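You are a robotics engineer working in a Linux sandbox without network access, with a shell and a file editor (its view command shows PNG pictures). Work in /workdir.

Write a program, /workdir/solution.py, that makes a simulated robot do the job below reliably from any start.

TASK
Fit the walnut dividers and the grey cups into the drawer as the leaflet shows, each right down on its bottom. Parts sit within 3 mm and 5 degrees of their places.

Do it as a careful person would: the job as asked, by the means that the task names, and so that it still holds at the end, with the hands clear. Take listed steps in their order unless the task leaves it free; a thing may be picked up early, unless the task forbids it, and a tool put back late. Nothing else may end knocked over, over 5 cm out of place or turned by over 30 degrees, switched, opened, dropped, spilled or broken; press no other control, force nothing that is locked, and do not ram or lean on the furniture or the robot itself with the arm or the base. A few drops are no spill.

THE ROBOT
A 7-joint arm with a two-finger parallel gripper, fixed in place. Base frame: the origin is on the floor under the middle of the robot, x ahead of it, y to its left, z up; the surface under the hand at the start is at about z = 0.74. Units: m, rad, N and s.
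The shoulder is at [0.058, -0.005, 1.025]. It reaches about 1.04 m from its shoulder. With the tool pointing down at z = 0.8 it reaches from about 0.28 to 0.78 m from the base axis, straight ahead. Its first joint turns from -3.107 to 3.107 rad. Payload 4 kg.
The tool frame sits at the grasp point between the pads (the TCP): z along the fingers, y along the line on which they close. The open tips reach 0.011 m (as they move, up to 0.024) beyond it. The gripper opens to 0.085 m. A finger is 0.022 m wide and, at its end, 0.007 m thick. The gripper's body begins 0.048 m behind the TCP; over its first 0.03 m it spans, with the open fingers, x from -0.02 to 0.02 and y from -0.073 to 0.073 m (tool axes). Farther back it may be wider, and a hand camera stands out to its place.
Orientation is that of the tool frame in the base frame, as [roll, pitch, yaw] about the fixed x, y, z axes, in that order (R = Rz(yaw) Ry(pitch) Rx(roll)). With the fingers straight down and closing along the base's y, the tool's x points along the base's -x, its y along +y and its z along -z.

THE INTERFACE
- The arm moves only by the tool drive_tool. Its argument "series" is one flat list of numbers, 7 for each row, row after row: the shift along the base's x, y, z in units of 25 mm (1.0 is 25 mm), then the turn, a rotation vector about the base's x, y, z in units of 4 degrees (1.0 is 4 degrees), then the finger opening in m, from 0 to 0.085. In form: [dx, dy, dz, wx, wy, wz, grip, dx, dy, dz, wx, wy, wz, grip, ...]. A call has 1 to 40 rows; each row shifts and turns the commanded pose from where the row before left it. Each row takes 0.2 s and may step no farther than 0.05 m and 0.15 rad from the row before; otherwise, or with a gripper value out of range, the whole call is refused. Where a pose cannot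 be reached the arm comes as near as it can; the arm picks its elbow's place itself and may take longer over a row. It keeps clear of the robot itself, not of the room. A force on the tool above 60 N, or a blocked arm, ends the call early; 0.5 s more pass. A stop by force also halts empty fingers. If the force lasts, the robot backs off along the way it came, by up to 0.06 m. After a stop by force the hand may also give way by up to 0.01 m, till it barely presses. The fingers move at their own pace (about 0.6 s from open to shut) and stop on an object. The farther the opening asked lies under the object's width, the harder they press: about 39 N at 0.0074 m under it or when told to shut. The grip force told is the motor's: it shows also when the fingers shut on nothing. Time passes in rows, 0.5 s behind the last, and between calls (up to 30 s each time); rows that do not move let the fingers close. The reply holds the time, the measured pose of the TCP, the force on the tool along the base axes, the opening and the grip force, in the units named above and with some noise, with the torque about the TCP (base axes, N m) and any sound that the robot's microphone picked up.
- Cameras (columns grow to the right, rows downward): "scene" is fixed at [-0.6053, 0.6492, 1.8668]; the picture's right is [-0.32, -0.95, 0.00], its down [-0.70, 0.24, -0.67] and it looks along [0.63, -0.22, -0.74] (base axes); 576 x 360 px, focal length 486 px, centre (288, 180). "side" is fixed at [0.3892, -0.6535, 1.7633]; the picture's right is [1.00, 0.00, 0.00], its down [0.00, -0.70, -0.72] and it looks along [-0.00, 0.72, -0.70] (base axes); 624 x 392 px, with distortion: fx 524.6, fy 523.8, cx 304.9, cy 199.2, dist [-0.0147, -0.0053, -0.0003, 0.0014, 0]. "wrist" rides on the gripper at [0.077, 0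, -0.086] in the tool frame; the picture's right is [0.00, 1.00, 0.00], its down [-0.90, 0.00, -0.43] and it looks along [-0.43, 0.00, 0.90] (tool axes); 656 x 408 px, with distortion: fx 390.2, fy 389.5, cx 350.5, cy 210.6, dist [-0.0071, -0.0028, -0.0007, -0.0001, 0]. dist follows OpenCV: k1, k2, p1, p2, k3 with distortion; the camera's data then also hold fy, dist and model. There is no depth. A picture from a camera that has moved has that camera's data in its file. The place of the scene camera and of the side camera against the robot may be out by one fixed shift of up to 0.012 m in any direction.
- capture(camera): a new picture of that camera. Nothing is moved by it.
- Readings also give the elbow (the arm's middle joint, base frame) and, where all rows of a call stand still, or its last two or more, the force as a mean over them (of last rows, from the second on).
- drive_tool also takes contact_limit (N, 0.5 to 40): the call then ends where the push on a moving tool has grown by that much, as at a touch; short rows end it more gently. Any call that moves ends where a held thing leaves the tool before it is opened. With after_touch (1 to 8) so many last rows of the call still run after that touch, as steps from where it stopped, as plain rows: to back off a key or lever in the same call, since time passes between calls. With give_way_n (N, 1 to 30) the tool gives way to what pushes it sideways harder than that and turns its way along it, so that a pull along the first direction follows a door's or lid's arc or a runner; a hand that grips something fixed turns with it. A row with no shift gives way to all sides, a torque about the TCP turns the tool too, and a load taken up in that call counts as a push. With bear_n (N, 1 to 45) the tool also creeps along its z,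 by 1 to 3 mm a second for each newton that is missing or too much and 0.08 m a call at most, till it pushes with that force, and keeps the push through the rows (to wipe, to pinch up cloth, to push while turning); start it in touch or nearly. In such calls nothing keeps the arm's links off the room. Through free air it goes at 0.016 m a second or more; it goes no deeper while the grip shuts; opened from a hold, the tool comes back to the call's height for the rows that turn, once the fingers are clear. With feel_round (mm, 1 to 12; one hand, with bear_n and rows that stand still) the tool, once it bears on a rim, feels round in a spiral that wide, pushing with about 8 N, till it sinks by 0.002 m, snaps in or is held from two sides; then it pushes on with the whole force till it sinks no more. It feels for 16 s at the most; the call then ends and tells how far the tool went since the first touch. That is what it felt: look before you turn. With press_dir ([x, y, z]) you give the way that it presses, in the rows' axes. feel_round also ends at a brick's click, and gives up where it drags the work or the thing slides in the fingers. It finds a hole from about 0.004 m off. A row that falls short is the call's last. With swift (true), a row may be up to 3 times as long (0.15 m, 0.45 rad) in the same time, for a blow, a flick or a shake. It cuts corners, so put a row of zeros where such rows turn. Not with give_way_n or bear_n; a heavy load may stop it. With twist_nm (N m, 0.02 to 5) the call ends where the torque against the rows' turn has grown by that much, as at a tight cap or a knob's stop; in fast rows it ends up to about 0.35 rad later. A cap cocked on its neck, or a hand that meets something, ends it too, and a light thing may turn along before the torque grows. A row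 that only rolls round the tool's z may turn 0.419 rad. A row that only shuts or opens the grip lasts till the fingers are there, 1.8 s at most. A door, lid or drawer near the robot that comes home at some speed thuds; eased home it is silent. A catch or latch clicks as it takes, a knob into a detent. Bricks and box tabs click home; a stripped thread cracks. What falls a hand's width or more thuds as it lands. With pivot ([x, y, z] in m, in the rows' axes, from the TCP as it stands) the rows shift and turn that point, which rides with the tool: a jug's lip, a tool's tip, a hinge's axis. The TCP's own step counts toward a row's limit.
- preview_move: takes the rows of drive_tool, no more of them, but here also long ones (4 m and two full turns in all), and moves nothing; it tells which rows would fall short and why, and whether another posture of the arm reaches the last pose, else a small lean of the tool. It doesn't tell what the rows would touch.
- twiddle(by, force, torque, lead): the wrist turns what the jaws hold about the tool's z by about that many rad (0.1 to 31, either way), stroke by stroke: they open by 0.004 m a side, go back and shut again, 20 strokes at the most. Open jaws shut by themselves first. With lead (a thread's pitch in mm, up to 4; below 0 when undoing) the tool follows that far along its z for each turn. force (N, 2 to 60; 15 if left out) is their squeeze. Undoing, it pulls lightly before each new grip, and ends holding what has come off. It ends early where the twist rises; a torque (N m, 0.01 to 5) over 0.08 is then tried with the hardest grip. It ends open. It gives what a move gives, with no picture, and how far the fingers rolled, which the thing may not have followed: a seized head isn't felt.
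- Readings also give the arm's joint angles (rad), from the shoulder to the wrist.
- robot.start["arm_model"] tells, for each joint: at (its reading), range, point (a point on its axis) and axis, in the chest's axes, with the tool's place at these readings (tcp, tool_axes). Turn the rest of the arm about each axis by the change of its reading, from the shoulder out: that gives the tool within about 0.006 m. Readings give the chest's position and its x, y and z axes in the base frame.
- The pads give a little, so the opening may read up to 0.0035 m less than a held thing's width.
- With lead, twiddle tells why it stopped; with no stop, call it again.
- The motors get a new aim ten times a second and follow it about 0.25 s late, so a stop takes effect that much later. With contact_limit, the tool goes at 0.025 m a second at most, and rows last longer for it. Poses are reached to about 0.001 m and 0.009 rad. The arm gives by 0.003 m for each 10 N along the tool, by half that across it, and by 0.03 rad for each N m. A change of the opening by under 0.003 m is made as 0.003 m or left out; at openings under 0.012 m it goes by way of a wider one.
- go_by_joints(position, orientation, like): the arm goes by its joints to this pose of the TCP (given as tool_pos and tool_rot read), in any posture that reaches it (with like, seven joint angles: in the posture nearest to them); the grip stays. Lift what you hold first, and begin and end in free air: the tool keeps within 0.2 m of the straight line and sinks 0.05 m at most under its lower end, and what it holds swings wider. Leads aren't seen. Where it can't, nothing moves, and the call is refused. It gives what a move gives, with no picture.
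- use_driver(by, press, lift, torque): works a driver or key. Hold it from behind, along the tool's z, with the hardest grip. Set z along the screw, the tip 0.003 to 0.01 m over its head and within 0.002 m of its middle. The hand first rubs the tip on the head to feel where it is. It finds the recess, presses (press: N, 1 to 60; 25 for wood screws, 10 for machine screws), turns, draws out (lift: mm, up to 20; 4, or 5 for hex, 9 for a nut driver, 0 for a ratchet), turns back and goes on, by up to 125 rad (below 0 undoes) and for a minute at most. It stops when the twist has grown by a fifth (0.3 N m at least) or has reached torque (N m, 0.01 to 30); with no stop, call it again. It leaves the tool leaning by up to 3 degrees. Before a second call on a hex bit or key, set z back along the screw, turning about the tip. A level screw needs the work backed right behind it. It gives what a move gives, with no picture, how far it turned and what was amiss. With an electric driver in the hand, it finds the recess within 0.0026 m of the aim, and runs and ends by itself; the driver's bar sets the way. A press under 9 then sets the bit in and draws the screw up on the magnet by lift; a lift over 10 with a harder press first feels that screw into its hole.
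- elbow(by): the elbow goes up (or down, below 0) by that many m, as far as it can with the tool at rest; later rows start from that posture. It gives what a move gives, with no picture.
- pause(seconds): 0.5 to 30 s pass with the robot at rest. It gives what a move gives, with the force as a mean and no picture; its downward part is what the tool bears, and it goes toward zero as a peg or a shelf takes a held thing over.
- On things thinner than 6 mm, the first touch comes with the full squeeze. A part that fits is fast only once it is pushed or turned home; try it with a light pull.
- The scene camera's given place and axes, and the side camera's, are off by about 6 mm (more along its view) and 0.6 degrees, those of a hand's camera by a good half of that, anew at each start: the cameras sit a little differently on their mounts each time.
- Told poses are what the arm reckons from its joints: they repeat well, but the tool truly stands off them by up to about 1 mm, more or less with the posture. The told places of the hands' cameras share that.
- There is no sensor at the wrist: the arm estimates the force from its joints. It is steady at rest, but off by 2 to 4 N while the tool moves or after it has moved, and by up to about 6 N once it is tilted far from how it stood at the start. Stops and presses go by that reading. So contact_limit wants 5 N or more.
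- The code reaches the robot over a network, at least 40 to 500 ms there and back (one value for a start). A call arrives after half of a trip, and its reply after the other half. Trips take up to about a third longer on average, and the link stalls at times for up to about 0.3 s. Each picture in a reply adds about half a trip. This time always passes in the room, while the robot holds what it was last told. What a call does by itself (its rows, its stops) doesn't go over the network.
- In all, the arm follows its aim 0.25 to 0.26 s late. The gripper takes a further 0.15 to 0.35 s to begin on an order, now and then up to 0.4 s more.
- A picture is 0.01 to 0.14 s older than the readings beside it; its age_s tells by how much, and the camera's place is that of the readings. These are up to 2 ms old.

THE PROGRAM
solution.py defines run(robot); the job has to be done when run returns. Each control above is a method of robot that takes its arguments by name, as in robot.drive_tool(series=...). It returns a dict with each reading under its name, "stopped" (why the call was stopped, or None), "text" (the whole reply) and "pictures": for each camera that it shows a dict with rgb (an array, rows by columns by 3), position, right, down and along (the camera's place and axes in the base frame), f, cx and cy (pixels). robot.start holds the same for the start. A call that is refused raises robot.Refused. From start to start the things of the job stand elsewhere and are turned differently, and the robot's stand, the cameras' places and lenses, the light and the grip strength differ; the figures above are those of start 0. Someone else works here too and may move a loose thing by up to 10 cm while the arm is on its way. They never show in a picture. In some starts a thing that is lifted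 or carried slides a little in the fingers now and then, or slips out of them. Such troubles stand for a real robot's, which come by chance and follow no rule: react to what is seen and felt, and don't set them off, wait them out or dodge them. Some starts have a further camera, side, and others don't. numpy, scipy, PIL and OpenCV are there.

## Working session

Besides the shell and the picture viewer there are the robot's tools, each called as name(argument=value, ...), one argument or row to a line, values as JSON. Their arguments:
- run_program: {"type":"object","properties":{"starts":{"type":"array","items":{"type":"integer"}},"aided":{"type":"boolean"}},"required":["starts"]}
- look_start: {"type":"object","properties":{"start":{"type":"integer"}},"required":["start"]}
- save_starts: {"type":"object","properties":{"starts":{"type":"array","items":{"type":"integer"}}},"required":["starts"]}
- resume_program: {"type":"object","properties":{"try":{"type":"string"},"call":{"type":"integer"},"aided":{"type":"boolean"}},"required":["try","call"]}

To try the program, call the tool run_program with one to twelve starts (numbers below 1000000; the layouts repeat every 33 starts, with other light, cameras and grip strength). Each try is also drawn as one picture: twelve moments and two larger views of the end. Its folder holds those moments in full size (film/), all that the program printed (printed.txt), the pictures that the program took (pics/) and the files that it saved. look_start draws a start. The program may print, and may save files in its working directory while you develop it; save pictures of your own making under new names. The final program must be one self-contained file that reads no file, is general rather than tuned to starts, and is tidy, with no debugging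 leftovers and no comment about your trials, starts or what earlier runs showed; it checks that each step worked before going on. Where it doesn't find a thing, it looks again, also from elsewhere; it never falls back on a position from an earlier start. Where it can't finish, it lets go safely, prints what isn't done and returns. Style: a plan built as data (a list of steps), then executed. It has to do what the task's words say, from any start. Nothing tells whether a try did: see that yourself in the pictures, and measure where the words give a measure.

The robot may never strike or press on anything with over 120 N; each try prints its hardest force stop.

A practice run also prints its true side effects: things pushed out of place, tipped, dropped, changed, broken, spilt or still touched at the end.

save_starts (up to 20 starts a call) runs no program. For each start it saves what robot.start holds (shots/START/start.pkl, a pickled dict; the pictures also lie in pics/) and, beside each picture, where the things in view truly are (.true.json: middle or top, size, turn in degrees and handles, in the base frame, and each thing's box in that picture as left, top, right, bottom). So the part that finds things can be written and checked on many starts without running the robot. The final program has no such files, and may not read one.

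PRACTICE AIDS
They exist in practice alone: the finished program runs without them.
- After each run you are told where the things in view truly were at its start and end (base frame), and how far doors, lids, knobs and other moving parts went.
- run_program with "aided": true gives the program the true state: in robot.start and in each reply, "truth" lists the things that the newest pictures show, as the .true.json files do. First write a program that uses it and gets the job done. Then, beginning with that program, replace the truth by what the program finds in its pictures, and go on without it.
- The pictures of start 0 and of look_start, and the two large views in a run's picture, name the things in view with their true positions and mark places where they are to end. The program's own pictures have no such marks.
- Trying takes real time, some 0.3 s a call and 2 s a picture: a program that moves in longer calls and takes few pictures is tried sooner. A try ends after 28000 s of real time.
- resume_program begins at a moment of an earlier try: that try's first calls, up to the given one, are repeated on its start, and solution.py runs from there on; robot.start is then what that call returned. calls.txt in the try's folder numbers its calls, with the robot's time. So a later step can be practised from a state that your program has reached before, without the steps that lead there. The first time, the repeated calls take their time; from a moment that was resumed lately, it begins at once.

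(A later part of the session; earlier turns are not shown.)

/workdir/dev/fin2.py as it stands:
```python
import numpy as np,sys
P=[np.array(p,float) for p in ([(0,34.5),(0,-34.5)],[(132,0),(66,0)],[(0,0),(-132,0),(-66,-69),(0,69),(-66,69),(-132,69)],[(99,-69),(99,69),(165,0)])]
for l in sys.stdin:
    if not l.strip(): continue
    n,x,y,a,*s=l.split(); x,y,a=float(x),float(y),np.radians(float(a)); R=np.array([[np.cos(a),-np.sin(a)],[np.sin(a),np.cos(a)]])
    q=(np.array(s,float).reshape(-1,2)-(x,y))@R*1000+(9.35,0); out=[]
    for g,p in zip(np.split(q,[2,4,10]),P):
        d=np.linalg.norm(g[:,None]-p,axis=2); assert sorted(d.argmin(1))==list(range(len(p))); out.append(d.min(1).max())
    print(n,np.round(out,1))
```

run_program(
  starts=[759,760,761,762,763,764,765,766,767,768,769,770],
  aided=false,
)

```text
start 759: the program ran to its end; ended at 870 s after 401 calls; force stops 0; side effects: none; picture: runs/071_start759/film.png
truly, at the start (base frame, m): long divider middle [0.473, 0.458, 0.77], turned -38.0 degrees; long divider middle [0.498, 0.489, 0.77], turned -38.0 degrees; notched crossbar middle [0.043, 0.52, 0.77], turned -34.0 degrees; notched crossbar middle [0.078, 0.496, 0.77], turned -34.0 degrees; short divider middle [0.496, 0.107, 0.77], turned -56.0 degrees; short divider middle [0.522, 0.069, 0.77], turned -56.0 degrees; short divider middle [0.547, 0.032, 0.77], turned -56.0 degrees; short divider middle [0.6, 0.194, 0.77], turned -68.0 degrees; short divider middle [0.617, 0.153, 0.77], turned -68.0 degrees; short divider middle [0.634, 0.111, 0.77], turned -68.0 degrees; square cup middle [-0.043, 0.569, 0.769], turned -103.0 degrees; square cup middle [0.044, 0.709, 0.769], turned -135.0 degrees; square cup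 middle [0.204, 0.655, 0.769], turned -78.0 degrees; wide slotted block middle [0.522, 0.069, 0.751], turned -56.0 degrees; grooved drawer middle [0.332, 0.326, 0.786], turned -45.0 degrees; wide slotted block middle [0.617, 0.153, 0.751], turned -68.0 degrees
truly, at the end (base frame, m): long divider middle [0.35, 0.357, 0.771], turned -45.0 degrees; long divider middle [0.301, 0.308, 0.771], turned -45.0 degrees; notched crossbar middle [0.372, 0.286, 0.771], turned -45.0 degrees; notched crossbar middle [0.419, 0.239, 0.771], turned -45.0 degrees; short divider middle [0.325, 0.332, 0.771], turned -45.0 degrees; short divider middle [0.232, 0.426, 0.771], turned -45.0 degrees; short divider middle [0.229, 0.33, 0.771], turned -45.0 degrees; short divider middle [0.374, 0.381, 0.771], turned -45.0 degrees; short divider middle [0.328, 0.427, 0.771], turned -45.0 degrees; short divider middle [0.281, 0.474, 0.771], turned -45.0 degrees; square cup middle [0.346, 0.215, 0.778], turned -135.0 degrees; square cup middle [0.442, 0.215, 0.778], turned 45.0 degrees; square cup middle [0.444, 0.312, 0.778], turned -137.0 degrees; grooved drawer middle [0.332, 0.326, 0.786], turned -45.0 degrees; wide slotted block middle [0.52, 0.07, 0.751], turned -56.0 degrees; wide slotted block middle [0.618, 0.152, 0.751], turned -68.0 degrees
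Setback with a short divider of panel 5: the short divider did not come up: stopped in row 8: the held thing left the tool; the commanded pose is now the measured one.
Setback with a short divider of panel 5: the arm was stopped on its way: stopped in row 19: the held thing left the tool; the commanded pose is now the measured one.

start 760: the program ran to its end; ended at 562 s after 302 calls; force stops 0; side effects: none; picture: runs/071_start760/film.png
truly, at the start (base frame, m): long divider middle [0.545, 0.438, 0.77], turned -48.0 degrees; long divider middle [0.575, 0.465, 0.77], turned -48.0 degrees; notched crossbar middle [0.289, 0.614, 0.77], turned -51.0 degrees; notched crossbar middle [0.316, 0.582, 0.77], turned -51.0 degrees; short divider middle [0.564, 0.004, 0.77], turned -13.0 degrees; short divider middle [0.608, -0.006, 0.77], turned -13.0 degrees; short divider middle [0.652, -0.016, 0.77], turned -13.0 degrees; short divider middle [0.744, 0.154, 0.77], turned -52.0 degrees; short divider middle [0.772, 0.119, 0.77], turned -52.0 degrees; short divider middle [0.8, 0.083, 0.77], turned -52.0 degrees; square cup middle [0.131, 0.425, 0.769], turned 113.0 degrees; square cup middle [0.152, 0.647, 0.769], turned 11.0 degrees; square cup middle [0.237, 0.767, 0.769], turned 114.0 degrees; grooved drawer middle [0.438, 0.29, 0.786], turned -45.0 degrees; long slotted block middle [0.56, 0.451, 0.751], turned 42.0 degrees; drawer leaflet middle [0.761, 0.48, 0.873], turned -46.0 degrees
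truly, at the end (base frame, m): long divider middle [0.456, 0.321, 0.771], turned -45.0 degrees; long divider middle [0.407, 0.273, 0.771], turned -45.0 degrees; notched crossbar middle [0.478, 0.25, 0.771], turned -45.0 degrees; notched crossbar middle [0.525, 0.204, 0.771], turned -45.0 degrees; short divider middle [0.431, 0.297, 0.771], turned -45.0 degrees; short divider middle [0.338, 0.391, 0.771], turned -45.0 degrees; short divider middle [0.48, 0.346, 0.771], turned -45.0 degrees; short divider middle [0.335, 0.295, 0.771], turned -45.0 degrees; short divider middle [0.434, 0.393, 0.771], turned -45.0 degrees; short divider middle [0.387, 0.44, 0.771], turned -45.0 degrees; square cup middle [0.453, 0.178, 0.778], turned 45.0 degrees; square cup middle [0.551, 0.276, 0.778], turned -45.0 degrees; square cup middle [0.547, 0.18, 0.778], turned -45.0 degrees; grooved drawer middle [0.438, 0.29, 0.786], turned -45.0 degrees; wide slotted block middle [0.607, -0.006, 0.751], turned -13.0 degrees; wide slotted block middle [0.772, 0.119, 0.751], turned -52.0 degrees

start 761: the program ran to its end; ended at 716 s after 353 calls; force stops 0; side effects: none; picture: runs/071_start761/film.png
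truly, at the start (base frame, m): long divider middle [0.649, -0.095, 0.77], turned -100.0 degrees; long divider middle [0.689, -0.103, 0.77], turned -100.0 degrees; notched crossbar middle [0.464, 0.165, 0.77], turned -72.0 degrees; notched crossbar middle [0.477, 0.125, 0.77], turned -72.0 degrees; short divider middle [0.376, -0.426, 0.77], turned -105.0 degrees; short divider middle [0.364, -0.469, 0.77], turned -105.0 degrees; short divider middle [0.353, -0.513, 0.77], turned -105.0 degrees; short divider middle [0.655, -0.424, 0.77], turned -81.0 degrees; short divider middle [0.663, -0.469, 0.77], turned -81.0 degrees; short divider middle [0.67, -0.513, 0.77], turned -81.0 degrees; square cup middle [0.404, 0.379, 0.769], turned 91.0 degrees; square cup middle [0.505, 0.257, 0.769], turned 79.0 degrees; square cup middle [0.734, 0.229, 0.769], turned -63.0 degrees; narrow slotted block middle [0.47, 0.145, 0.751], turned -72.0 degrees; grooved drawer middle [0.465, -0.155, 0.786], turned -90.0 degrees; long slotted block middle [0.669, -0.099, 0.751], turned -10.0 degrees
truly, at the end (base frame, m): long divider middle [0.499, -0.145, 0.771], turned -90.0 degrees; long divider middle [0.43, -0.145, 0.771], turned -90.0 degrees; notched crossbar middle [0.465, -0.211, 0.771], turned -90.0 degrees; notched crossbar middle [0.465, -0.277, 0.771], turned -90.0 degrees; short divider middle [0.465, -0.145, 0.771], turned -90.0 degrees; short divider middle [0.465, -0.013, 0.771], turned -90.0 degrees; short divider middle [0.396, -0.079, 0.771], turned -90.0 degrees; short divider middle [0.534, -0.145, 0.771], turned -90.0 degrees; short divider middle [0.534, -0.079, 0.771], turned -90.0 degrees; short divider middle [0.534, -0.013, 0.771], turned -90.0 degrees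; square cup middle [0.395, -0.245, 0.778], turned 0.0 degrees; square cup middle [0.534, -0.242, 0.778], turned 90.0 degrees; square cup middle [0.467, -0.311, 0.778], turned -180.0 degrees; grooved drawer middle [0.465, -0.155, 0.786], turned -90.0 degrees; wide slotted block middle [0.365, -0.469, 0.751], turned -105.0 degrees; wide slotted block middle [0.663, -0.468, 0.751], turned -81.0 degrees
Setback with a cup of panel 6: the cup does not stand as it seemed to.

start 762: the program ran to its end; ended at 1061 s after 524 calls; force stops 0; side effects: none; picture: runs/071_start762/film.png
truly, at the start (base frame, m): long divider middle [0.394, 0.583, 0.77], turned -35.0 degrees; long divider middle [0.416, 0.616, 0.77], turned -35.0 degrees; notched crossbar middle [0.083, 0.649, 0.77], turned -51.0 degrees; notched crossbar middle [0.109, 0.616, 0.77], turned -51.0 degrees; short divider middle [0.414, 0.174, 0.77], turned -6.0 degrees; short divider middle [0.459, 0.17, 0.77], turned -6.0 degrees; short divider middle [0.504, 0.165, 0.77], turned -6.0 degrees; short divider middle [0.643, 0.348, 0.77], turned -63.0 degrees; short divider middle [0.663, 0.308, 0.77], turned -63.0 degrees; short divider middle [0.683, 0.268, 0.77], turned -63.0 degrees; square cup middle [-0.012, 0.671, 0.769], turned -47.0 degrees; square cup middle [0.051, 0.729, 0.769], turned -61.0 degrees; square cup middle [0.193, 0.829, 0.769], turned 81.0 degrees; grooved drawer middle [0.296, 0.432, 0.786], turned -45.0 degrees; narrow slotted block middle [0.096, 0.633, 0.751], turned -51.0 degrees
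truly, at the end (base frame, m): long divider middle [0.315, 0.463, 0.771], turned -45.0 degrees; long divider middle [0.266, 0.414, 0.771], turned -45.0 degrees; notched crossbar middle [0.337, 0.392, 0.771], turned -45.0 degrees; notched crossbar middle [0.383, 0.345, 0.771], turned -45.0 degrees; short divider middle [0.29, 0.439, 0.771], turned -45.0 degrees; short divider middle [0.293, 0.534, 0.771], turned 135.0 degrees; short divider middle [0.246, 0.581, 0.771], turned -45.0 degrees; short divider middle [0.339, 0.488, 0.771], turned -45.0 degrees; short divider middle [0.197, 0.532, 0.771], turned -45.0 degrees; short divider middle [0.195, 0.436, 0.771], turned -45.0 degrees; square cup middle [0.312, 0.321, 0.778], turned -136.0 degrees; square cup middle [0.409, 0.418, 0.778], turned -135.0 degrees; square cup middle [0.408, 0.323, 0.778], turned -45.0 degrees; grooved drawer middle [0.297, 0.432, 0.786], turned -45.0 degrees; wide slotted block middle [0.458, 0.17, 0.751], turned -5.0 degrees; wide slotted block middle [0.664, 0.307, 0.751], turned -64.0 degrees
Setback with a long divider of panel 2: the long divider did not come up: stopped in row 8: the held thing left the tool; the commanded pose is now the measured one.
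Setback with a short divider of panel 4: the arm was stopped on its way: stopped in row 1: the held thing left the tool; the commanded pose is now the measured one.
Setback with a short divider of panel 4: the short divider did not come up: stopped in row 8: the held thing left the tool; the commanded pose is now the measured one.
Setback with a short divider of panel 5: no short divider can be taken.

start 763: the program ran to its end; ended at 642 s after 339 calls; force stops 0; side effects: none; picture: runs/071_start763/film.png
truly, at the start (base frame, m): long divider middle [0.601, 0.073, 0.77], turned -95.0 degrees; long divider middle [0.641, 0.07, 0.77], turned -95.0 degrees; notched crossbar middle [0.475, 0.348, 0.77], turned -96.0 degrees; notched crossbar middle [0.47, 0.307, 0.77], turned -96.0 degrees; short divider middle [0.381, -0.248, 0.77], turned -98.0 degrees; short divider middle [0.374, -0.293, 0.77], turned -98.0 degrees; short divider middle [0.368, -0.337, 0.77], turned -98.0 degrees; short divider middle [0.534, -0.246, 0.77], turned -125.0 degrees; short divider middle [0.508, -0.283, 0.77], turned -125.0 degrees; short divider middle [0.482, -0.32, 0.77], turned -125.0 degrees; square cup middle [0.29, 0.34, 0.769], turned 12.0 degrees; square cup middle [0.475, 0.419, 0.769], turned 97.0 degrees; square cup middle [0.683, 0.335, 0.769], turned 71.0 degrees; wide slotted block middle [0.374, -0.293, 0.751], turned -98.0 degrees; wide slotted block middle [0.508, -0.283, 0.751], turned -125.0 degrees; grooved drawer middle [0.415, 0.045, 0.786], turned -90.0 degrees
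truly, at the end (base frame, m): long divider middle [0.45, 0.055, 0.771], turned -90.0 degrees; long divider middle [0.38, 0.055, 0.771], turned -90.0 degrees; notched crossbar middle [0.415, -0.011, 0.771], turned -90.0 degrees; notched crossbar middle [0.415, -0.077, 0.771], turned -90.0 degrees; short divider middle [0.415, 0.055, 0.771], turned -90.0 degrees; short divider middle [0.415, 0.187, 0.771], turned -90.0 degrees; short divider middle [0.484, 0.187, 0.771], turned -90.0 degrees; short divider middle [0.485, 0.121, 0.771], turned -90.0 degrees; short divider middle [0.484, 0.055, 0.771], turned -90.0 degrees; short divider middle [0.346, 0.121, 0.771], turned -90.0 degrees; square cup middle [0.347, -0.044, 0.778], turned 0.0 degrees; square cup middle [0.483, -0.045, 0.778], turned 90.0 degrees; square cup middle [0.415, -0.11, 0.778], turned -89.0 degrees; grooved drawer middle [0.415, 0.046, 0.786], turned -90.0 degrees; wide slotted block middle [0.374, -0.293, 0.751], turned -98.0 degrees; wide slotted block middle [0.507, -0.284, 0.751], turned -126.0 degrees
Setback with a short divider of panel 5: the arm was stopped on its way: stopped in row 1: the held thing left the tool; the commanded pose is now the measured one.

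start 764: the program ran to its end; ended at 787 s after 405 calls; force stops 0; side effects: none; picture: runs/071_start764/film.png
truly, at the start (base frame, m): long divider middle [0.431, -0.471, 0.77], turned -139.0 degrees; long divider middle [0.458, -0.502, 0.77], turned -139.0 degrees; notched crossbar middle [0.626, -0.115, 0.77], turned -144.0 degrees; notched crossbar middle [0.592, -0.14, 0.77], turned -144.0 degrees; short divider middle [0.089, -0.406, 0.77], turned -108.0 degrees; short divider middle [0.075, -0.449, 0.77], turned -108.0 degrees; short divider middle [0.061, -0.492, 0.77], turned -108.0 degrees; short divider middle [0.206, -0.606, 0.77], turned -136.0 degrees; short divider middle [0.174, -0.637, 0.77], turned -136.0 degrees; short divider middle [0.141, -0.669, 0.77], turned -136.0 degrees; square cup middle [0.497, 0.014, 0.769], turned -31.0 degrees; square cup middle [0.618, 0.034, 0.769], turned -172.0 degrees; square cup middle [0.774, -0.149, 0.769], turned -163.0 degrees; wide slotted block middle [0.075, -0.449, 0.751], turned -108.0 degrees; wide slotted block middle [0.174, -0.637, 0.751], turned -136.0 degrees; grooved drawer middle [0.361, -0.297, 0.786], turned -135.0 degrees
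truly, at the end (base frame, m): long divider middle [0.392, -0.314, 0.771], turned -135.0 degrees; long divider middle [0.343, -0.265, 0.771], turned -135.0 degrees; notched crossbar middle [0.321, -0.336, 0.771], turned -135.0 degrees; notched crossbar middle [0.274, -0.383, 0.771], turned -135.0 degrees; short divider middle [0.368, -0.29, 0.771], turned -135.0 degrees; short divider middle [0.461, -0.196, 0.771], turned -135.0 degrees; short divider middle [0.365, -0.194, 0.771], turned -135.0 degrees; short divider middle [0.416, -0.338, 0.771], turned -135.0 degrees; short divider middle [0.463, -0.291, 0.771], turned -135.0 degrees; short divider middle [0.51, -0.245, 0.771], turned -135.0 degrees; square cup middle [0.249, -0.311, 0.778], turned -45.0 degrees; square cup middle [0.347, -0.409, 0.778], turned 134.0 degrees; square cup middle [0.251, -0.407, 0.778], turned 45.0 degrees; grooved drawer middle [0.361, -0.297, 0.786], turned -135.0 degrees; wide slotted block middle [0.075, -0.449, 0.751], turned -108.0 degrees; long slotted block middle [0.435, -0.476, 0.751], turned -49.0 degrees
Setback with a long divider of panel 2: the arm was stopped on its way: stopped in row 4: the held thing left the tool; the commanded pose is now the measured one.
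Setback with a short divider of panel 5: the short divider has moved in the fingers.
Setback with a cup of panel 6: the cup did not come up: stopped in row 8: the held thing left the tool; the commanded pose is now the measured one.

start 765: the program ran to its end; ended at 649 s after 305 calls; force stops 0; side effects: none; picture: runs/071_start765/film.png
truly, at the start (base frame, m): long divider middle [0.536, 0.374, 0.77], turned -51.0 degrees; long divider middle [0.567, 0.399, 0.77], turned -51.0 degrees; notched crossbar middle [0.112, 0.54, 0.77], turned -34.0 degrees; notched crossbar middle [0.147, 0.517, 0.77], turned -34.0 degrees; short divider middle [0.51, 0.097, 0.77], turned -12.0 degrees; short divider middle [0.554, 0.087, 0.77], turned -12.0 degrees; short divider middle [0.598, 0.078, 0.77], turned -12.0 degrees; short divider middle [0.62, 0.187, 0.77], turned -50.0 degrees; short divider middle [0.649, 0.152, 0.77], turned -50.0 degrees; short divider middle [0.678, 0.117, 0.77], turned -50.0 degrees; square cup middle [-0.039, 0.524, 0.769], turned -139.0 degrees; square cup middle [-0.03, 0.645, 0.769], turned 178.0 degrees; square cup middle [0.077, 0.771, 0.769], turned 109.0 degrees; grooved drawer middle [0.332, 0.326, 0.786], turned -45.0 degrees; long slotted block middle [0.552, 0.387, 0.751], turned 39.0 degrees; wide slotted block middle [0.554, 0.087, 0.751], turned -12.0 degrees
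truly, at the end (base frame, m): long divider middle [0.35, 0.357, 0.771], turned -45.0 degrees; long divider middle [0.301, 0.308, 0.771], turned -45.0 degrees; notched crossbar middle [0.372, 0.286, 0.771], turned -45.0 degrees; notched crossbar middle [0.418, 0.239, 0.771], turned -45.0 degrees; short divider middle [0.325, 0.332, 0.771], turned -45.0 degrees; short divider middle [0.374, 0.382, 0.771], turned -45.0 degrees; short divider middle [0.281, 0.475, 0.771], turned -45.0 degrees; short divider middle [0.231, 0.426, 0.771], turned -45.0 degrees; short divider middle [0.23, 0.33, 0.771], turned -45.0 degrees; short divider middle [0.327, 0.428, 0.771], turned -45.0 degrees; square cup middle [0.345, 0.214, 0.778], turned 135.0 degrees; square cup middle [0.443, 0.312, 0.778], turned 135.0 degrees; square cup middle [0.441, 0.216, 0.778], turned -45.0 degrees; grooved drawer middle [0.332, 0.326, 0.786], turned -45.0 degrees; wide slotted block middle [0.552, 0.088, 0.751], turned -11.0 degrees; long slotted block middle [0.552, 0.386, 0.751], turned 39.0 degrees

start 766: the program ran to its end; ended at 804 s after 394 calls; force stops 0; side effects: none; picture: runs/071_start766/film.png
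truly, at the start (base frame, m): long divider middle [0.641, -0.159, 0.77], turned -91.0 degrees; long divider middle [0.681, -0.16, 0.77], turned -91.0 degrees; notched crossbar middle [0.564, 0.181, 0.77], turned -105.0 degrees; notched crossbar middle [0.553, 0.141, 0.77], turned -105.0 degrees; short divider middle [0.376, -0.423, 0.77], turned -76.0 degrees; short divider middle [0.387, -0.466, 0.77], turned -76.0 degrees; short divider middle [0.398, -0.51, 0.77], turned -76.0 degrees; short divider middle [0.661, -0.461, 0.77], turned -116.0 degrees; short divider middle [0.642, -0.501, 0.77], turned -116.0 degrees; short divider middle [0.623, -0.542, 0.77], turned -116.0 degrees; square cup middle [0.372, 0.19, 0.769], turned 117.0 degrees; square cup middle [0.45, 0.29, 0.769], turned 104.0 degrees; square cup middle [0.685, 0.299, 0.769], turned 89.0 degrees; grooved drawer middle [0.465, -0.155, 0.786], turned -90.0 degrees; long slotted block middle [0.661, -0.16, 0.751], turned -1.0 degrees
truly, at the end (base frame, m): long divider middle [0.5, -0.145, 0.771], turned -90.0 degrees; long divider middle [0.431, -0.145, 0.771], turned -90.0 degrees; notched crossbar middle [0.466, -0.211, 0.771], turned -90.0 degrees; notched crossbar middle [0.465, -0.277, 0.771], turned -90.0 degrees; short divider middle [0.396, -0.079, 0.771], turned -90.0 degrees; short divider middle [0.465, -0.145, 0.771], turned -90.0 degrees; short divider middle [0.465, -0.013, 0.771], turned -90.0 degrees; short divider middle [0.535, -0.146, 0.771], turned -90.0 degrees; short divider middle [0.535, -0.079, 0.771], turned -90.0 degrees; short divider middle [0.534, -0.013, 0.771], turned -90.0 degrees; square cup middle [0.396, -0.244, 0.778], turned 90.0 degrees; square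 cup middle [0.534, -0.245, 0.778], turned 90.0 degrees; square cup middle [0.465, -0.311, 0.778], turned 0.0 degrees; grooved drawer middle [0.465, -0.155, 0.786], turned -90.0 degrees; wide slotted block middle [0.387, -0.465, 0.751], turned -75.0 degrees; long slotted block middle [0.661, -0.16, 0.751], turned -1.0 degrees
Setback with a short divider of panel 5: the short divider did not come up: stopped in row 8: the held thing left the tool; the commanded pose is now the measured one.
Setback with a short divider of panel 5: the short divider did not come up: stopped in row 8: the held thing left the tool; the commanded pose is now the measured one.

start 767: the program ran to its end; ended at 704 s after 341 calls; force stops 0; side effects: none; picture: runs/071_start767/film.png
truly, at the start (base frame, m): long divider middle [0.636, -0.163, 0.77], turned -94.0 degrees; long divider middle [0.675, -0.165, 0.77], turned -94.0 degrees; notched crossbar middle [0.585, 0.171, 0.77], turned -63.0 degrees; notched crossbar middle [0.605, 0.134, 0.77], turned -63.0 degrees; short divider middle [0.472, -0.424, 0.77], turned -94.0 degrees; short divider middle [0.469, -0.468, 0.77], turned -94.0 degrees; short divider middle [0.466, -0.513, 0.77], turned -94.0 degrees; short divider middle [0.628, -0.42, 0.77], turned -113.0 degrees; short divider middle [0.61, -0.461, 0.77], turned -113.0 degrees; short divider middle [0.592, -0.502, 0.77], turned -113.0 degrees; square cup middle [0.397, 0.259, 0.769], turned -31.0 degrees; square cup middle [0.501, 0.316, 0.769], turned 84.0 degrees; square cup middle [0.622, 0.383, 0.769], turned 0.0 degrees; narrow slotted block middle [0.595, 0.153, 0.751], turned -63.0 degrees; grooved drawer middle [0.465, -0.155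, 0.786], turned -90.0 degrees
truly, at the end (base frame, m): long divider middle [0.499, -0.145, 0.771], turned -90.0 degrees; long divider middle [0.431, -0.145, 0.771], turned -90.0 degrees; notched crossbar middle [0.465, -0.277, 0.771], turned -90.0 degrees; notched crossbar middle [0.465, -0.211, 0.771], turned -90.0 degrees; short divider middle [0.465, -0.146, 0.771], turned -90.0 degrees; short divider middle [0.465, -0.014, 0.771], turned -90.0 degrees; short divider middle [0.534, -0.079, 0.771], turned -90.0 degrees; short divider middle [0.396, -0.079, 0.771], turned -90.0 degrees; short divider middle [0.534, -0.145, 0.771], turned -90.0 degrees; short divider middle [0.534, -0.014, 0.771], turned -90.0 degrees; square cup middle [0.396, -0.245, 0.778], turned -90.0 degrees; square cup middle [0.534, -0.245, 0.778], turned 90.0 degrees; square cup middle [0.465, -0.31, 0.778], turned -90.0 degrees; grooved drawer middle [0.465, -0.155, 0.786], turned -90.0 degrees; wide slotted block middle [0.469, -0.468, 0.751], turned -94.0 degrees; wide slotted block middle [0.61, -0.461, 0.751], turned -113.0 degrees
Setback with a cup of panel 6: the cup has moved in the fingers.

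start 768: the program ran to its end; ended at 861 s after 406 calls; force stops 0; side effects: none; picture: runs/071_start768/film.png
truly, at the start (base frame, m): long divider middle [0.597, -0.076, 0.77], turned -102.0 degrees; long divider middle [0.636, -0.084, 0.77], turned -102.0 degrees; notched crossbar middle [0.569, 0.224, 0.77], turned -106.0 degrees; notched crossbar middle [0.558, 0.184, 0.77], turned -106.0 degrees; short divider middle [0.339, -0.413, 0.77], turned -68.0 degrees; short divider middle [0.356, -0.454, 0.77], turned -68.0 degrees; short divider middle [0.373, -0.496, 0.77], turned -68.0 degrees; short divider middle [0.472, -0.442, 0.77], turned -81.0 degrees; short divider middle [0.479, -0.486, 0.77], turned -81.0 degrees; short divider middle [0.486, -0.531, 0.77], turned -81.0 degrees; square cup middle [0.37, 0.21, 0.769], turned 171.0 degrees; square cup middle [0.322, 0.327, 0.769], turned 121.0 degrees; square cup middle [0.653, 0.345, 0.769], turned -105.0 degrees; long slotted block middle [0.617, -0.08, 0.751], turned -12.0 degrees; narrow slotted block middle [0.563, 0.204, 0.751], turned -106.0 degrees; grooved drawer middle [0.415, -0.105, 0.786], turned -90.0 degrees
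truly, at the end (base frame, m): long divider middle [0.45, -0.095, 0.771], turned -90.0 degrees; long divider middle [0.381, -0.095, 0.771], turned -90.0 degrees; notched crossbar middle [0.415, -0.161, 0.771], turned -90.0 degrees; notched crossbar middle [0.415, -0.227, 0.771], turned -90.0 degrees; short divider middle [0.415, -0.095, 0.771], turned -90.0 degrees; short divider middle [0.415, 0.037, 0.771], turned -90.0 degrees; short divider middle [0.484, -0.029, 0.771], turned -90.0 degrees; short divider middle [0.346, -0.029, 0.771], turned -90.0 degrees; short divider middle [0.484, -0.095, 0.771], turned -90.0 degrees; short divider middle [0.485, 0.037, 0.771], turned -90.0 degrees; square cup middle [0.485, -0.195, 0.778], turned 180.0 degrees; square cup middle [0.346, -0.194, 0.778], turned 89.0 degrees; square cup middle [0.416, -0.259, 0.778], turned 90.0 degrees; grooved drawer middle [0.415, -0.105, 0.786], turned -90.0 degrees; wide slotted block middle [0.356, -0.454, 0.751], turned -67.0 degrees; wide slotted block middle [0.479, -0.485, 0.751], turned -81.0 degrees
Setback with a short divider of panel 5: the arm was stopped on its way: stopped in row 11: the held thing left the tool; the commanded pose is now the measured one.
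Setback with a short divider of panel 5: the fingers did not close on the short divider.

start 769: the program ran to its end; ended at 772 s after 405 calls; force stops 0; side effects: none; picture: runs/071_start769/film.png
truly, at the start (base frame, m): long divider middle [0.706, -0.015, 0.77], turned -102.0 degrees; long divider middle [0.745, -0.023, 0.77], turned -102.0 degrees; notched crossbar middle [0.629, 0.379, 0.77], turned -73.0 degrees; notched crossbar middle [0.641, 0.338, 0.77], turned -73.0 degrees; short divider middle [0.491, -0.245, 0.77], turned -102.0 degrees; short divider middle [0.482, -0.289, 0.77], turned -102.0 degrees; short divider middle [0.472, -0.333, 0.77], turned -102.0 degrees; short divider middle [0.609, -0.249, 0.77], turned -99.0 degrees; short divider middle [0.602, -0.294, 0.77], turned -99.0 degrees; short divider middle [0.595, -0.338, 0.77], turned -99.0 degrees; square cup middle [0.441, 0.48, 0.769], turned -3.0 degrees; square cup middle [0.525, 0.592, 0.769], turned 164.0 degrees; square cup middle [0.713, 0.571, 0.769], turned 169.0 degrees; wide slotted block middle [0.482, -0.289, 0.751], turned -102.0 degrees; wide slotted block middle [0.602, -0.294, 0.751], turned -99.0 degrees; grooved drawer middle [0.515, 0.045, 0.786], turned -90.0 degrees
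truly, at the end (base frame, m): long divider middle [0.549, 0.055, 0.771], turned -90.0 degrees; long divider middle [0.48, 0.055, 0.771], turned -90.0 degrees; notched crossbar middle [0.515, -0.011, 0.771], turned -90.0 degrees; notched crossbar middle [0.515, -0.077, 0.771], turned -90.0 degrees; short divider middle [0.515, 0.055, 0.771], turned -90.0 degrees; short divider middle [0.515, 0.187, 0.771], turned -90.0 degrees; short divider middle [0.446, 0.121, 0.771], turned -90.0 degrees; short divider middle [0.584, 0.055, 0.771], turned -90.0 degrees; short divider middle [0.584, 0.121, 0.771], turned -90.0 degrees; short divider middle [0.584, 0.187, 0.771], turned -90.0 degrees; square cup middle [0.445, -0.044, 0.778], turned 1.0 degrees; square cup middle [0.583, -0.045, 0.778], turned 90.0 degrees; square cup middle [0.515, -0.111, 0.778], turned 0.0 degrees; grooved drawer middle [0.515, 0.046, 0.786], turned -90.0 degrees; wide slotted block middle [0.482, -0.289, 0.751], turned -102.0 degrees; wide slotted block middle [0.602, -0.293, 0.751], turned -99.0 degrees
Setback with a cup of panel 6: the arm was stopped on its way: stopped in row 4: the held thing left the tool; the commanded pose is now the measured one.
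Setback with a cup of panel 6: the fingers did not close on the cup.
Setback with a cup of panel 6: the arm was stopped on its way: stopped in row 4: the held thing left the tool; the commanded pose is now the measured one.

start 770: the program ran to its end; ended at 641 s after 311 calls; force stops 0; side effects: none; picture: runs/071_start770/film.png
truly, at the start (base frame, m): long divider middle [0.637, 0.126, 0.77], turned -81.0 degrees; long divider middle [0.677, 0.133, 0.77], turned -81.0 degrees; notched crossbar middle [0.56, 0.453, 0.77], turned -81.0 degrees; notched crossbar middle [0.566, 0.412, 0.77], turned -81.0 degrees; short divider middle [0.347, -0.129, 0.77], turned -93.0 degrees; short divider middle [0.345, -0.174, 0.77], turned -93.0 degrees; short divider middle [0.342, -0.219, 0.77], turned -93.0 degrees; short divider middle [0.586, -0.137, 0.77], turned -60.0 degrees; short divider middle [0.608, -0.176, 0.77], turned -60.0 degrees; short divider middle [0.63, -0.215, 0.77], turned -60.0 degrees; square cup middle [0.366, 0.564, 0.769], turned -64.0 degrees; square cup middle [0.499, 0.548, 0.769], turned -87.0 degrees; square cup middle [0.518, 0.668, 0.769], turned -158.0 degrees; grooved drawer middle [0.465, 0.145, 0.786], turned -90.0 degrees; narrow slotted block middle [0.563, 0.433, 0.751], turned -81.0 degrees
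truly, at the end (base frame, m): long divider middle [0.5, 0.155, 0.771], turned -90.0 degrees; long divider middle [0.431, 0.155, 0.771], turned -90.0 degrees; notched crossbar middle [0.465, 0.089, 0.771], turned -90.0 degrees; notched crossbar middle [0.465, 0.023, 0.771], turned -90.0 degrees; short divider middle [0.465, 0.155, 0.771], turned -90.0 degrees; short divider middle [0.465, 0.287, 0.771], turned -90.0 degrees; short divider middle [0.397, 0.221, 0.771], turned -90.0 degrees; short divider middle [0.534, 0.155, 0.771], turned -90.0 degrees; short divider middle [0.534, 0.221, 0.771], turned -90.0 degrees; short divider middle [0.534, 0.287, 0.771], turned -90.0 degrees; square cup middle [0.396, 0.056, 0.778], turned -90.0 degrees; square cup middle [0.535, 0.056, 0.778], turned 180.0 degrees; square cup middle [0.464, -0.009, 0.778], turned 90.0 degrees; grooved drawer middle [0.465, 0.146, 0.786], turned -90.0 degrees; wide slotted block middle [0.345, -0.174, 0.751], turned -93.0 degrees; wide slotted block middle [0.607, -0.175, 0.751], turned -59.0 degrees
```

```bash
cd /workdir/dev; md5sum ../solution.py clean_071.py; python3 fin2.py <<E
759 0.332 0.326 -45 0.35 0.357 0.301 0.308 0.372 0.286 0.419 0.239 0.325 0.332 0.232 0.426 0.229 0.33 0.374 0.381 0.328 0.427 0.281 0.474 0.346 0.215 0.442 0.215 0.444 0.312
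760 0.438 0.29 -45 0.456 0.321 0.407 0.273 0.478 0.25 0.525 0.204 0.431 0.297 0.338 0.391 0.48 0.346 0.335 0.295 0.434 0.393 0.387 0.44 0.453 0.178 0.551 0.276 0.547 0.18
761 0.465 -0.155 -90 0.499 -0.145 0.43 -0.145 0.465 -0.211 0.465 -0.277 0.465 -0.145 0.465 -0.013 0.396 -0.079 0.534 -0.145 0.534 -0.079 0.534 -0.013 0.395 -0.245 0.534 -0.242 0.467 -0.311
762 0.297 0.432 -45 0.315 0.463 0.266 0.414 0.337 0.392 0.383 0.345 0.29 0.439 0.293 0.534 0.246 0.581 0.339 0.488 0.197 0.532 0.195 0.436 0.312 0.321 0.409 0.418 0.408 0.323
763 0.415 0.046 -90 0.45 0.055 0.38 0.055 0.415 -0.011 0.415 -0.077 0.415 0.055 0.415 0.187 0.484 0.187 0.485 0.121 0.484 0.055 0.346 0.121 0.347 -0.044 0.483 -0.045 0.415 -0.11
764 0.361 -0.297 -135 0.392 -0.314 0.343 -0.265 0.321 -0.336 0.274 -0.383 0.368 -0.29 0.461 -0.196 0.365 -0.194 0.416 -0.338 0.463 -0.291 0.51 -0.245 0.249 -0.311 0.347 -0.409 0.251 -0.407
765 0.332 0.326 -45 0.35 0.357 0.301 0.308 0.372 0.286 0.418 0.239 0.325 0.332 0.374 0.382 0.281 0.475 0.231 0.426 0.23 0.33 0.327 0.428 0.345 0.214 0.443 0.312 0.441 0.216
766 0.465 -0.155 -90 0.5 -0.145 0.431 -0.145 0.466 -0.211 0.465 -0.277 0.396 -0.079 0.465 -0.145 0.465 -0.013 0.535 -0.146 0.535 -0.079 0.534 -0.013 0.396 -0.244 0.534 -0.245 0.465 -0.311
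767 0.465 -0.155 -90 0.499 -0.145 0.431 -0.145 0.465 -0.277 0.465 -0.211 0.465 -0.146 0.465 -0.014 0.534 -0.079 0.396 -0.079 0.534 -0.145 0.534 -0.014 0.396 -0.245 0.534 -0.245 0.465 -0.31
768 0.415 -0.105 -90 0.45 -0.095 0.381 -0.095 0.415 -0.161 0.415 -0.227 0.415 -0.095 0.415 0.037 0.484 -0.029 0.346 -0.029 0.484 -0.095 0.485 0.037 0.485 -0.195 0.346 -0.194 0.416 -0.259
769 0.515 0.046 -90 0.549 0.055 0.48 0.055 0.515 -0.011 0.515 -0.077 0.515 0.055 0.515 0.187 0.446 0.121 0.584 0.055 0.584 0.121 0.584 0.187 0.445 -0.044 0.583 -0.045 0.515 -0.111
770 0.465 0.146 -90 0.5 0.155 0.431 0.155 0.465 0.089 0.465 0.023 0.465 0.155 0.465 0.287 0.397 0.221 0.534 0.155 0.534 0.221 0.534 0.287 0.396 0.056 0.535 0.056 0.464 -0.009
E
cd ../runs; for d in 071_*; do echo $d drops $(grep -c "left the tool" $d/printed.txt) slides $(grep -c "moved in the fingers" $d/printed.txt) notdone $(grep -c "Not done\|Stopped" $d/printed.txt); done
```

```text
e6358b686bf8f07c9752186eb521172b  ../solution.py
e6358b686bf8f07c9752186eb521172b  clean_071.py
759 [0.2 0.4 1.2 1.3]
760 [0.8 0.8 1.3 1.1]
761 [0.8 0.7 0.7 2.7]
762 [0.2 0.8 0.6 1.4]
763 [0.6 0.3 1.1 1.7]
764 [1.  1.1 1.5 0.6]
765 [0.2 0.8 1.1 1.6]
766 [0.8 1.2 1.2 0.7]
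767 [0.8 0.7 0.7 0.7]
768 [0.8 0.6 1.2 1.9]
769 [0.6 0.3 0.4 1.7]
770 [0.6 0.3 1.1 1.2]
071_start759 drops 2 slides 0 notdone 0
071_start760 drops 0 slides 0 notdone 0
071_start761 drops 0 slides 0 notdone 0
071_start762 drops 3 slides 0 notdone 0
071_start763 drops 1 slides 0 notdone 0
071_start764 drops 2 slides 1 notdone 0
071_start765 drops 0 slides 0 notdone 0
071_start766 drops 2 slides 0 notdone 0
071_start767 drops 0 slides 1 notdone 0
071_start768 drops 1 slides 0 notdone 0
071_start769 drops 2 slides 0 notdone 0
071_start770 drops 0 slides 0 notdone 0
```

View /workdir/runs/071_start762/film.png

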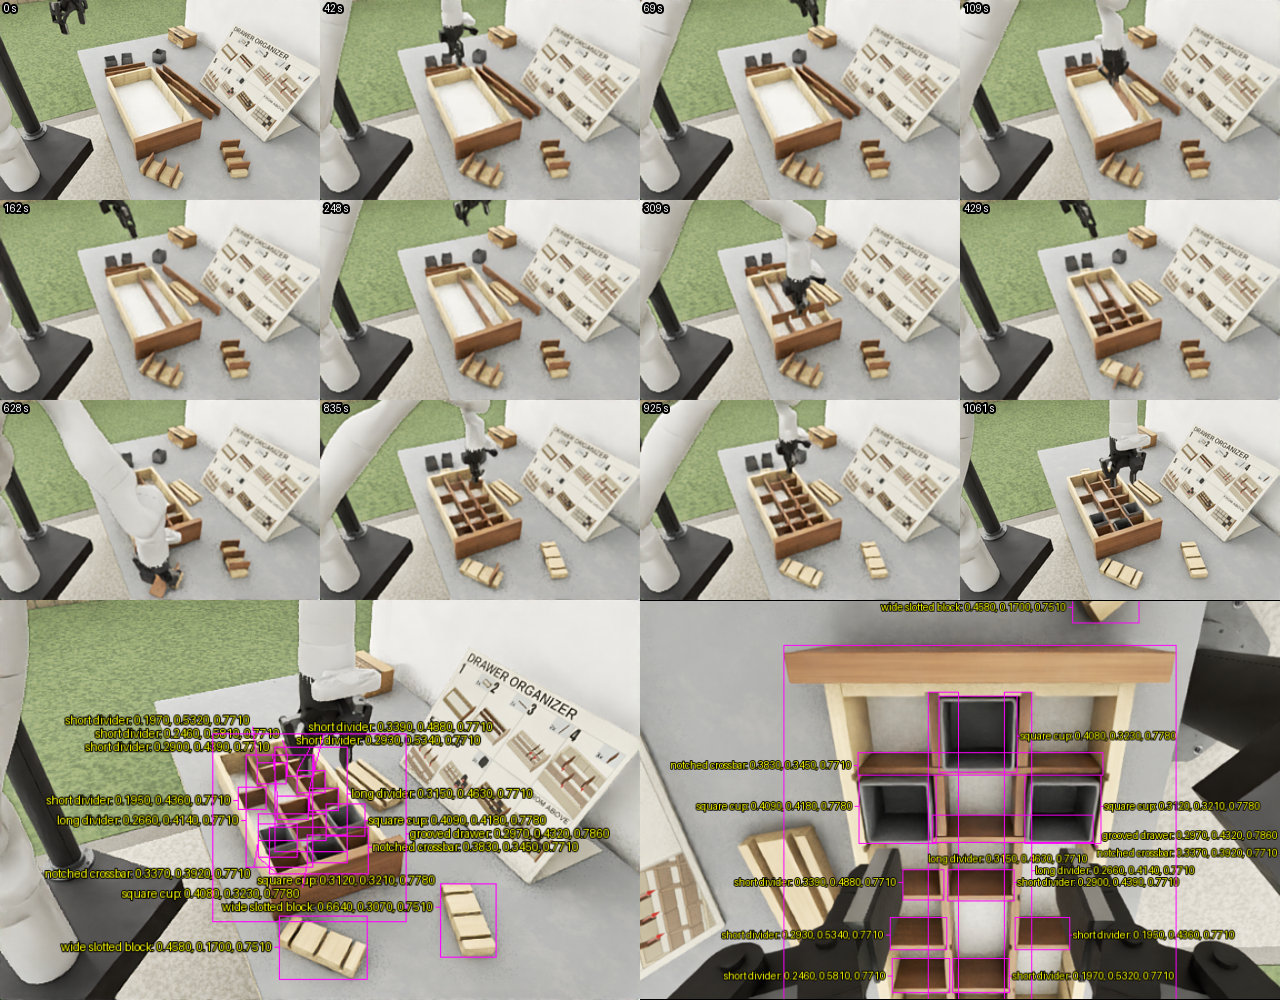

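```bash
cd /workdir; md5sum solution.py dev/clean_071.py; wc -l solution.py; python3 -m py_compile solution.py && echo ok; ls; ls -d runs/* tries/* 2>/dev/null | tail -5; cat dev/fin2.py
```

```text
e6358b686bf8f07c9752186eb521172b  solution.py
e6358b686bf8f07c9752186eb521172b  dev/clean_071.py
1756 solution.py
ok
__pycache__
dev
pics
runs
shots
solution.py
src
src_024
src_026
src_028
src_031
src_032
src_038b
src_039
src_040
src_041
src_043
src_045
src_046
src_051
start0
v
runs/071_start766
runs/071_start767
runs/071_start768
runs/071_start769
runs/071_start770
import numpy as np,sys
P=[np.array(p,float) for p in ([(0,34.5),(0,-34.5)],[(132,0),(66,0)],[(0,0),(-132,0),(-66,-69),(0,69),(-66,69),(-132,69)],[(99,-69),(99,69),(165,0)])]
for l in sys.stdin:
    if not l.strip(): continue
    n,x,y,a,*s=l.split(); x,y,a=float(x),float(y),np.radians(float(a)); R=np.array([[np.cos(a),-np.sin(a)],[np.sin(a),np.cos(a)]])
    q=(np.array(s,float).reshape(-1,2)-(x,y))@R*1000+(9.35,0); out=[]
    for g,p in zip(np.split(q,[2,4,10]),P):
        d=np.linalg.norm(g[:,None]-p,axis=2); assert sorted(d.argmin(1))==list(range(len(p))); out.append(d.min(1).max())
    print(n,np.round(out,1))
```

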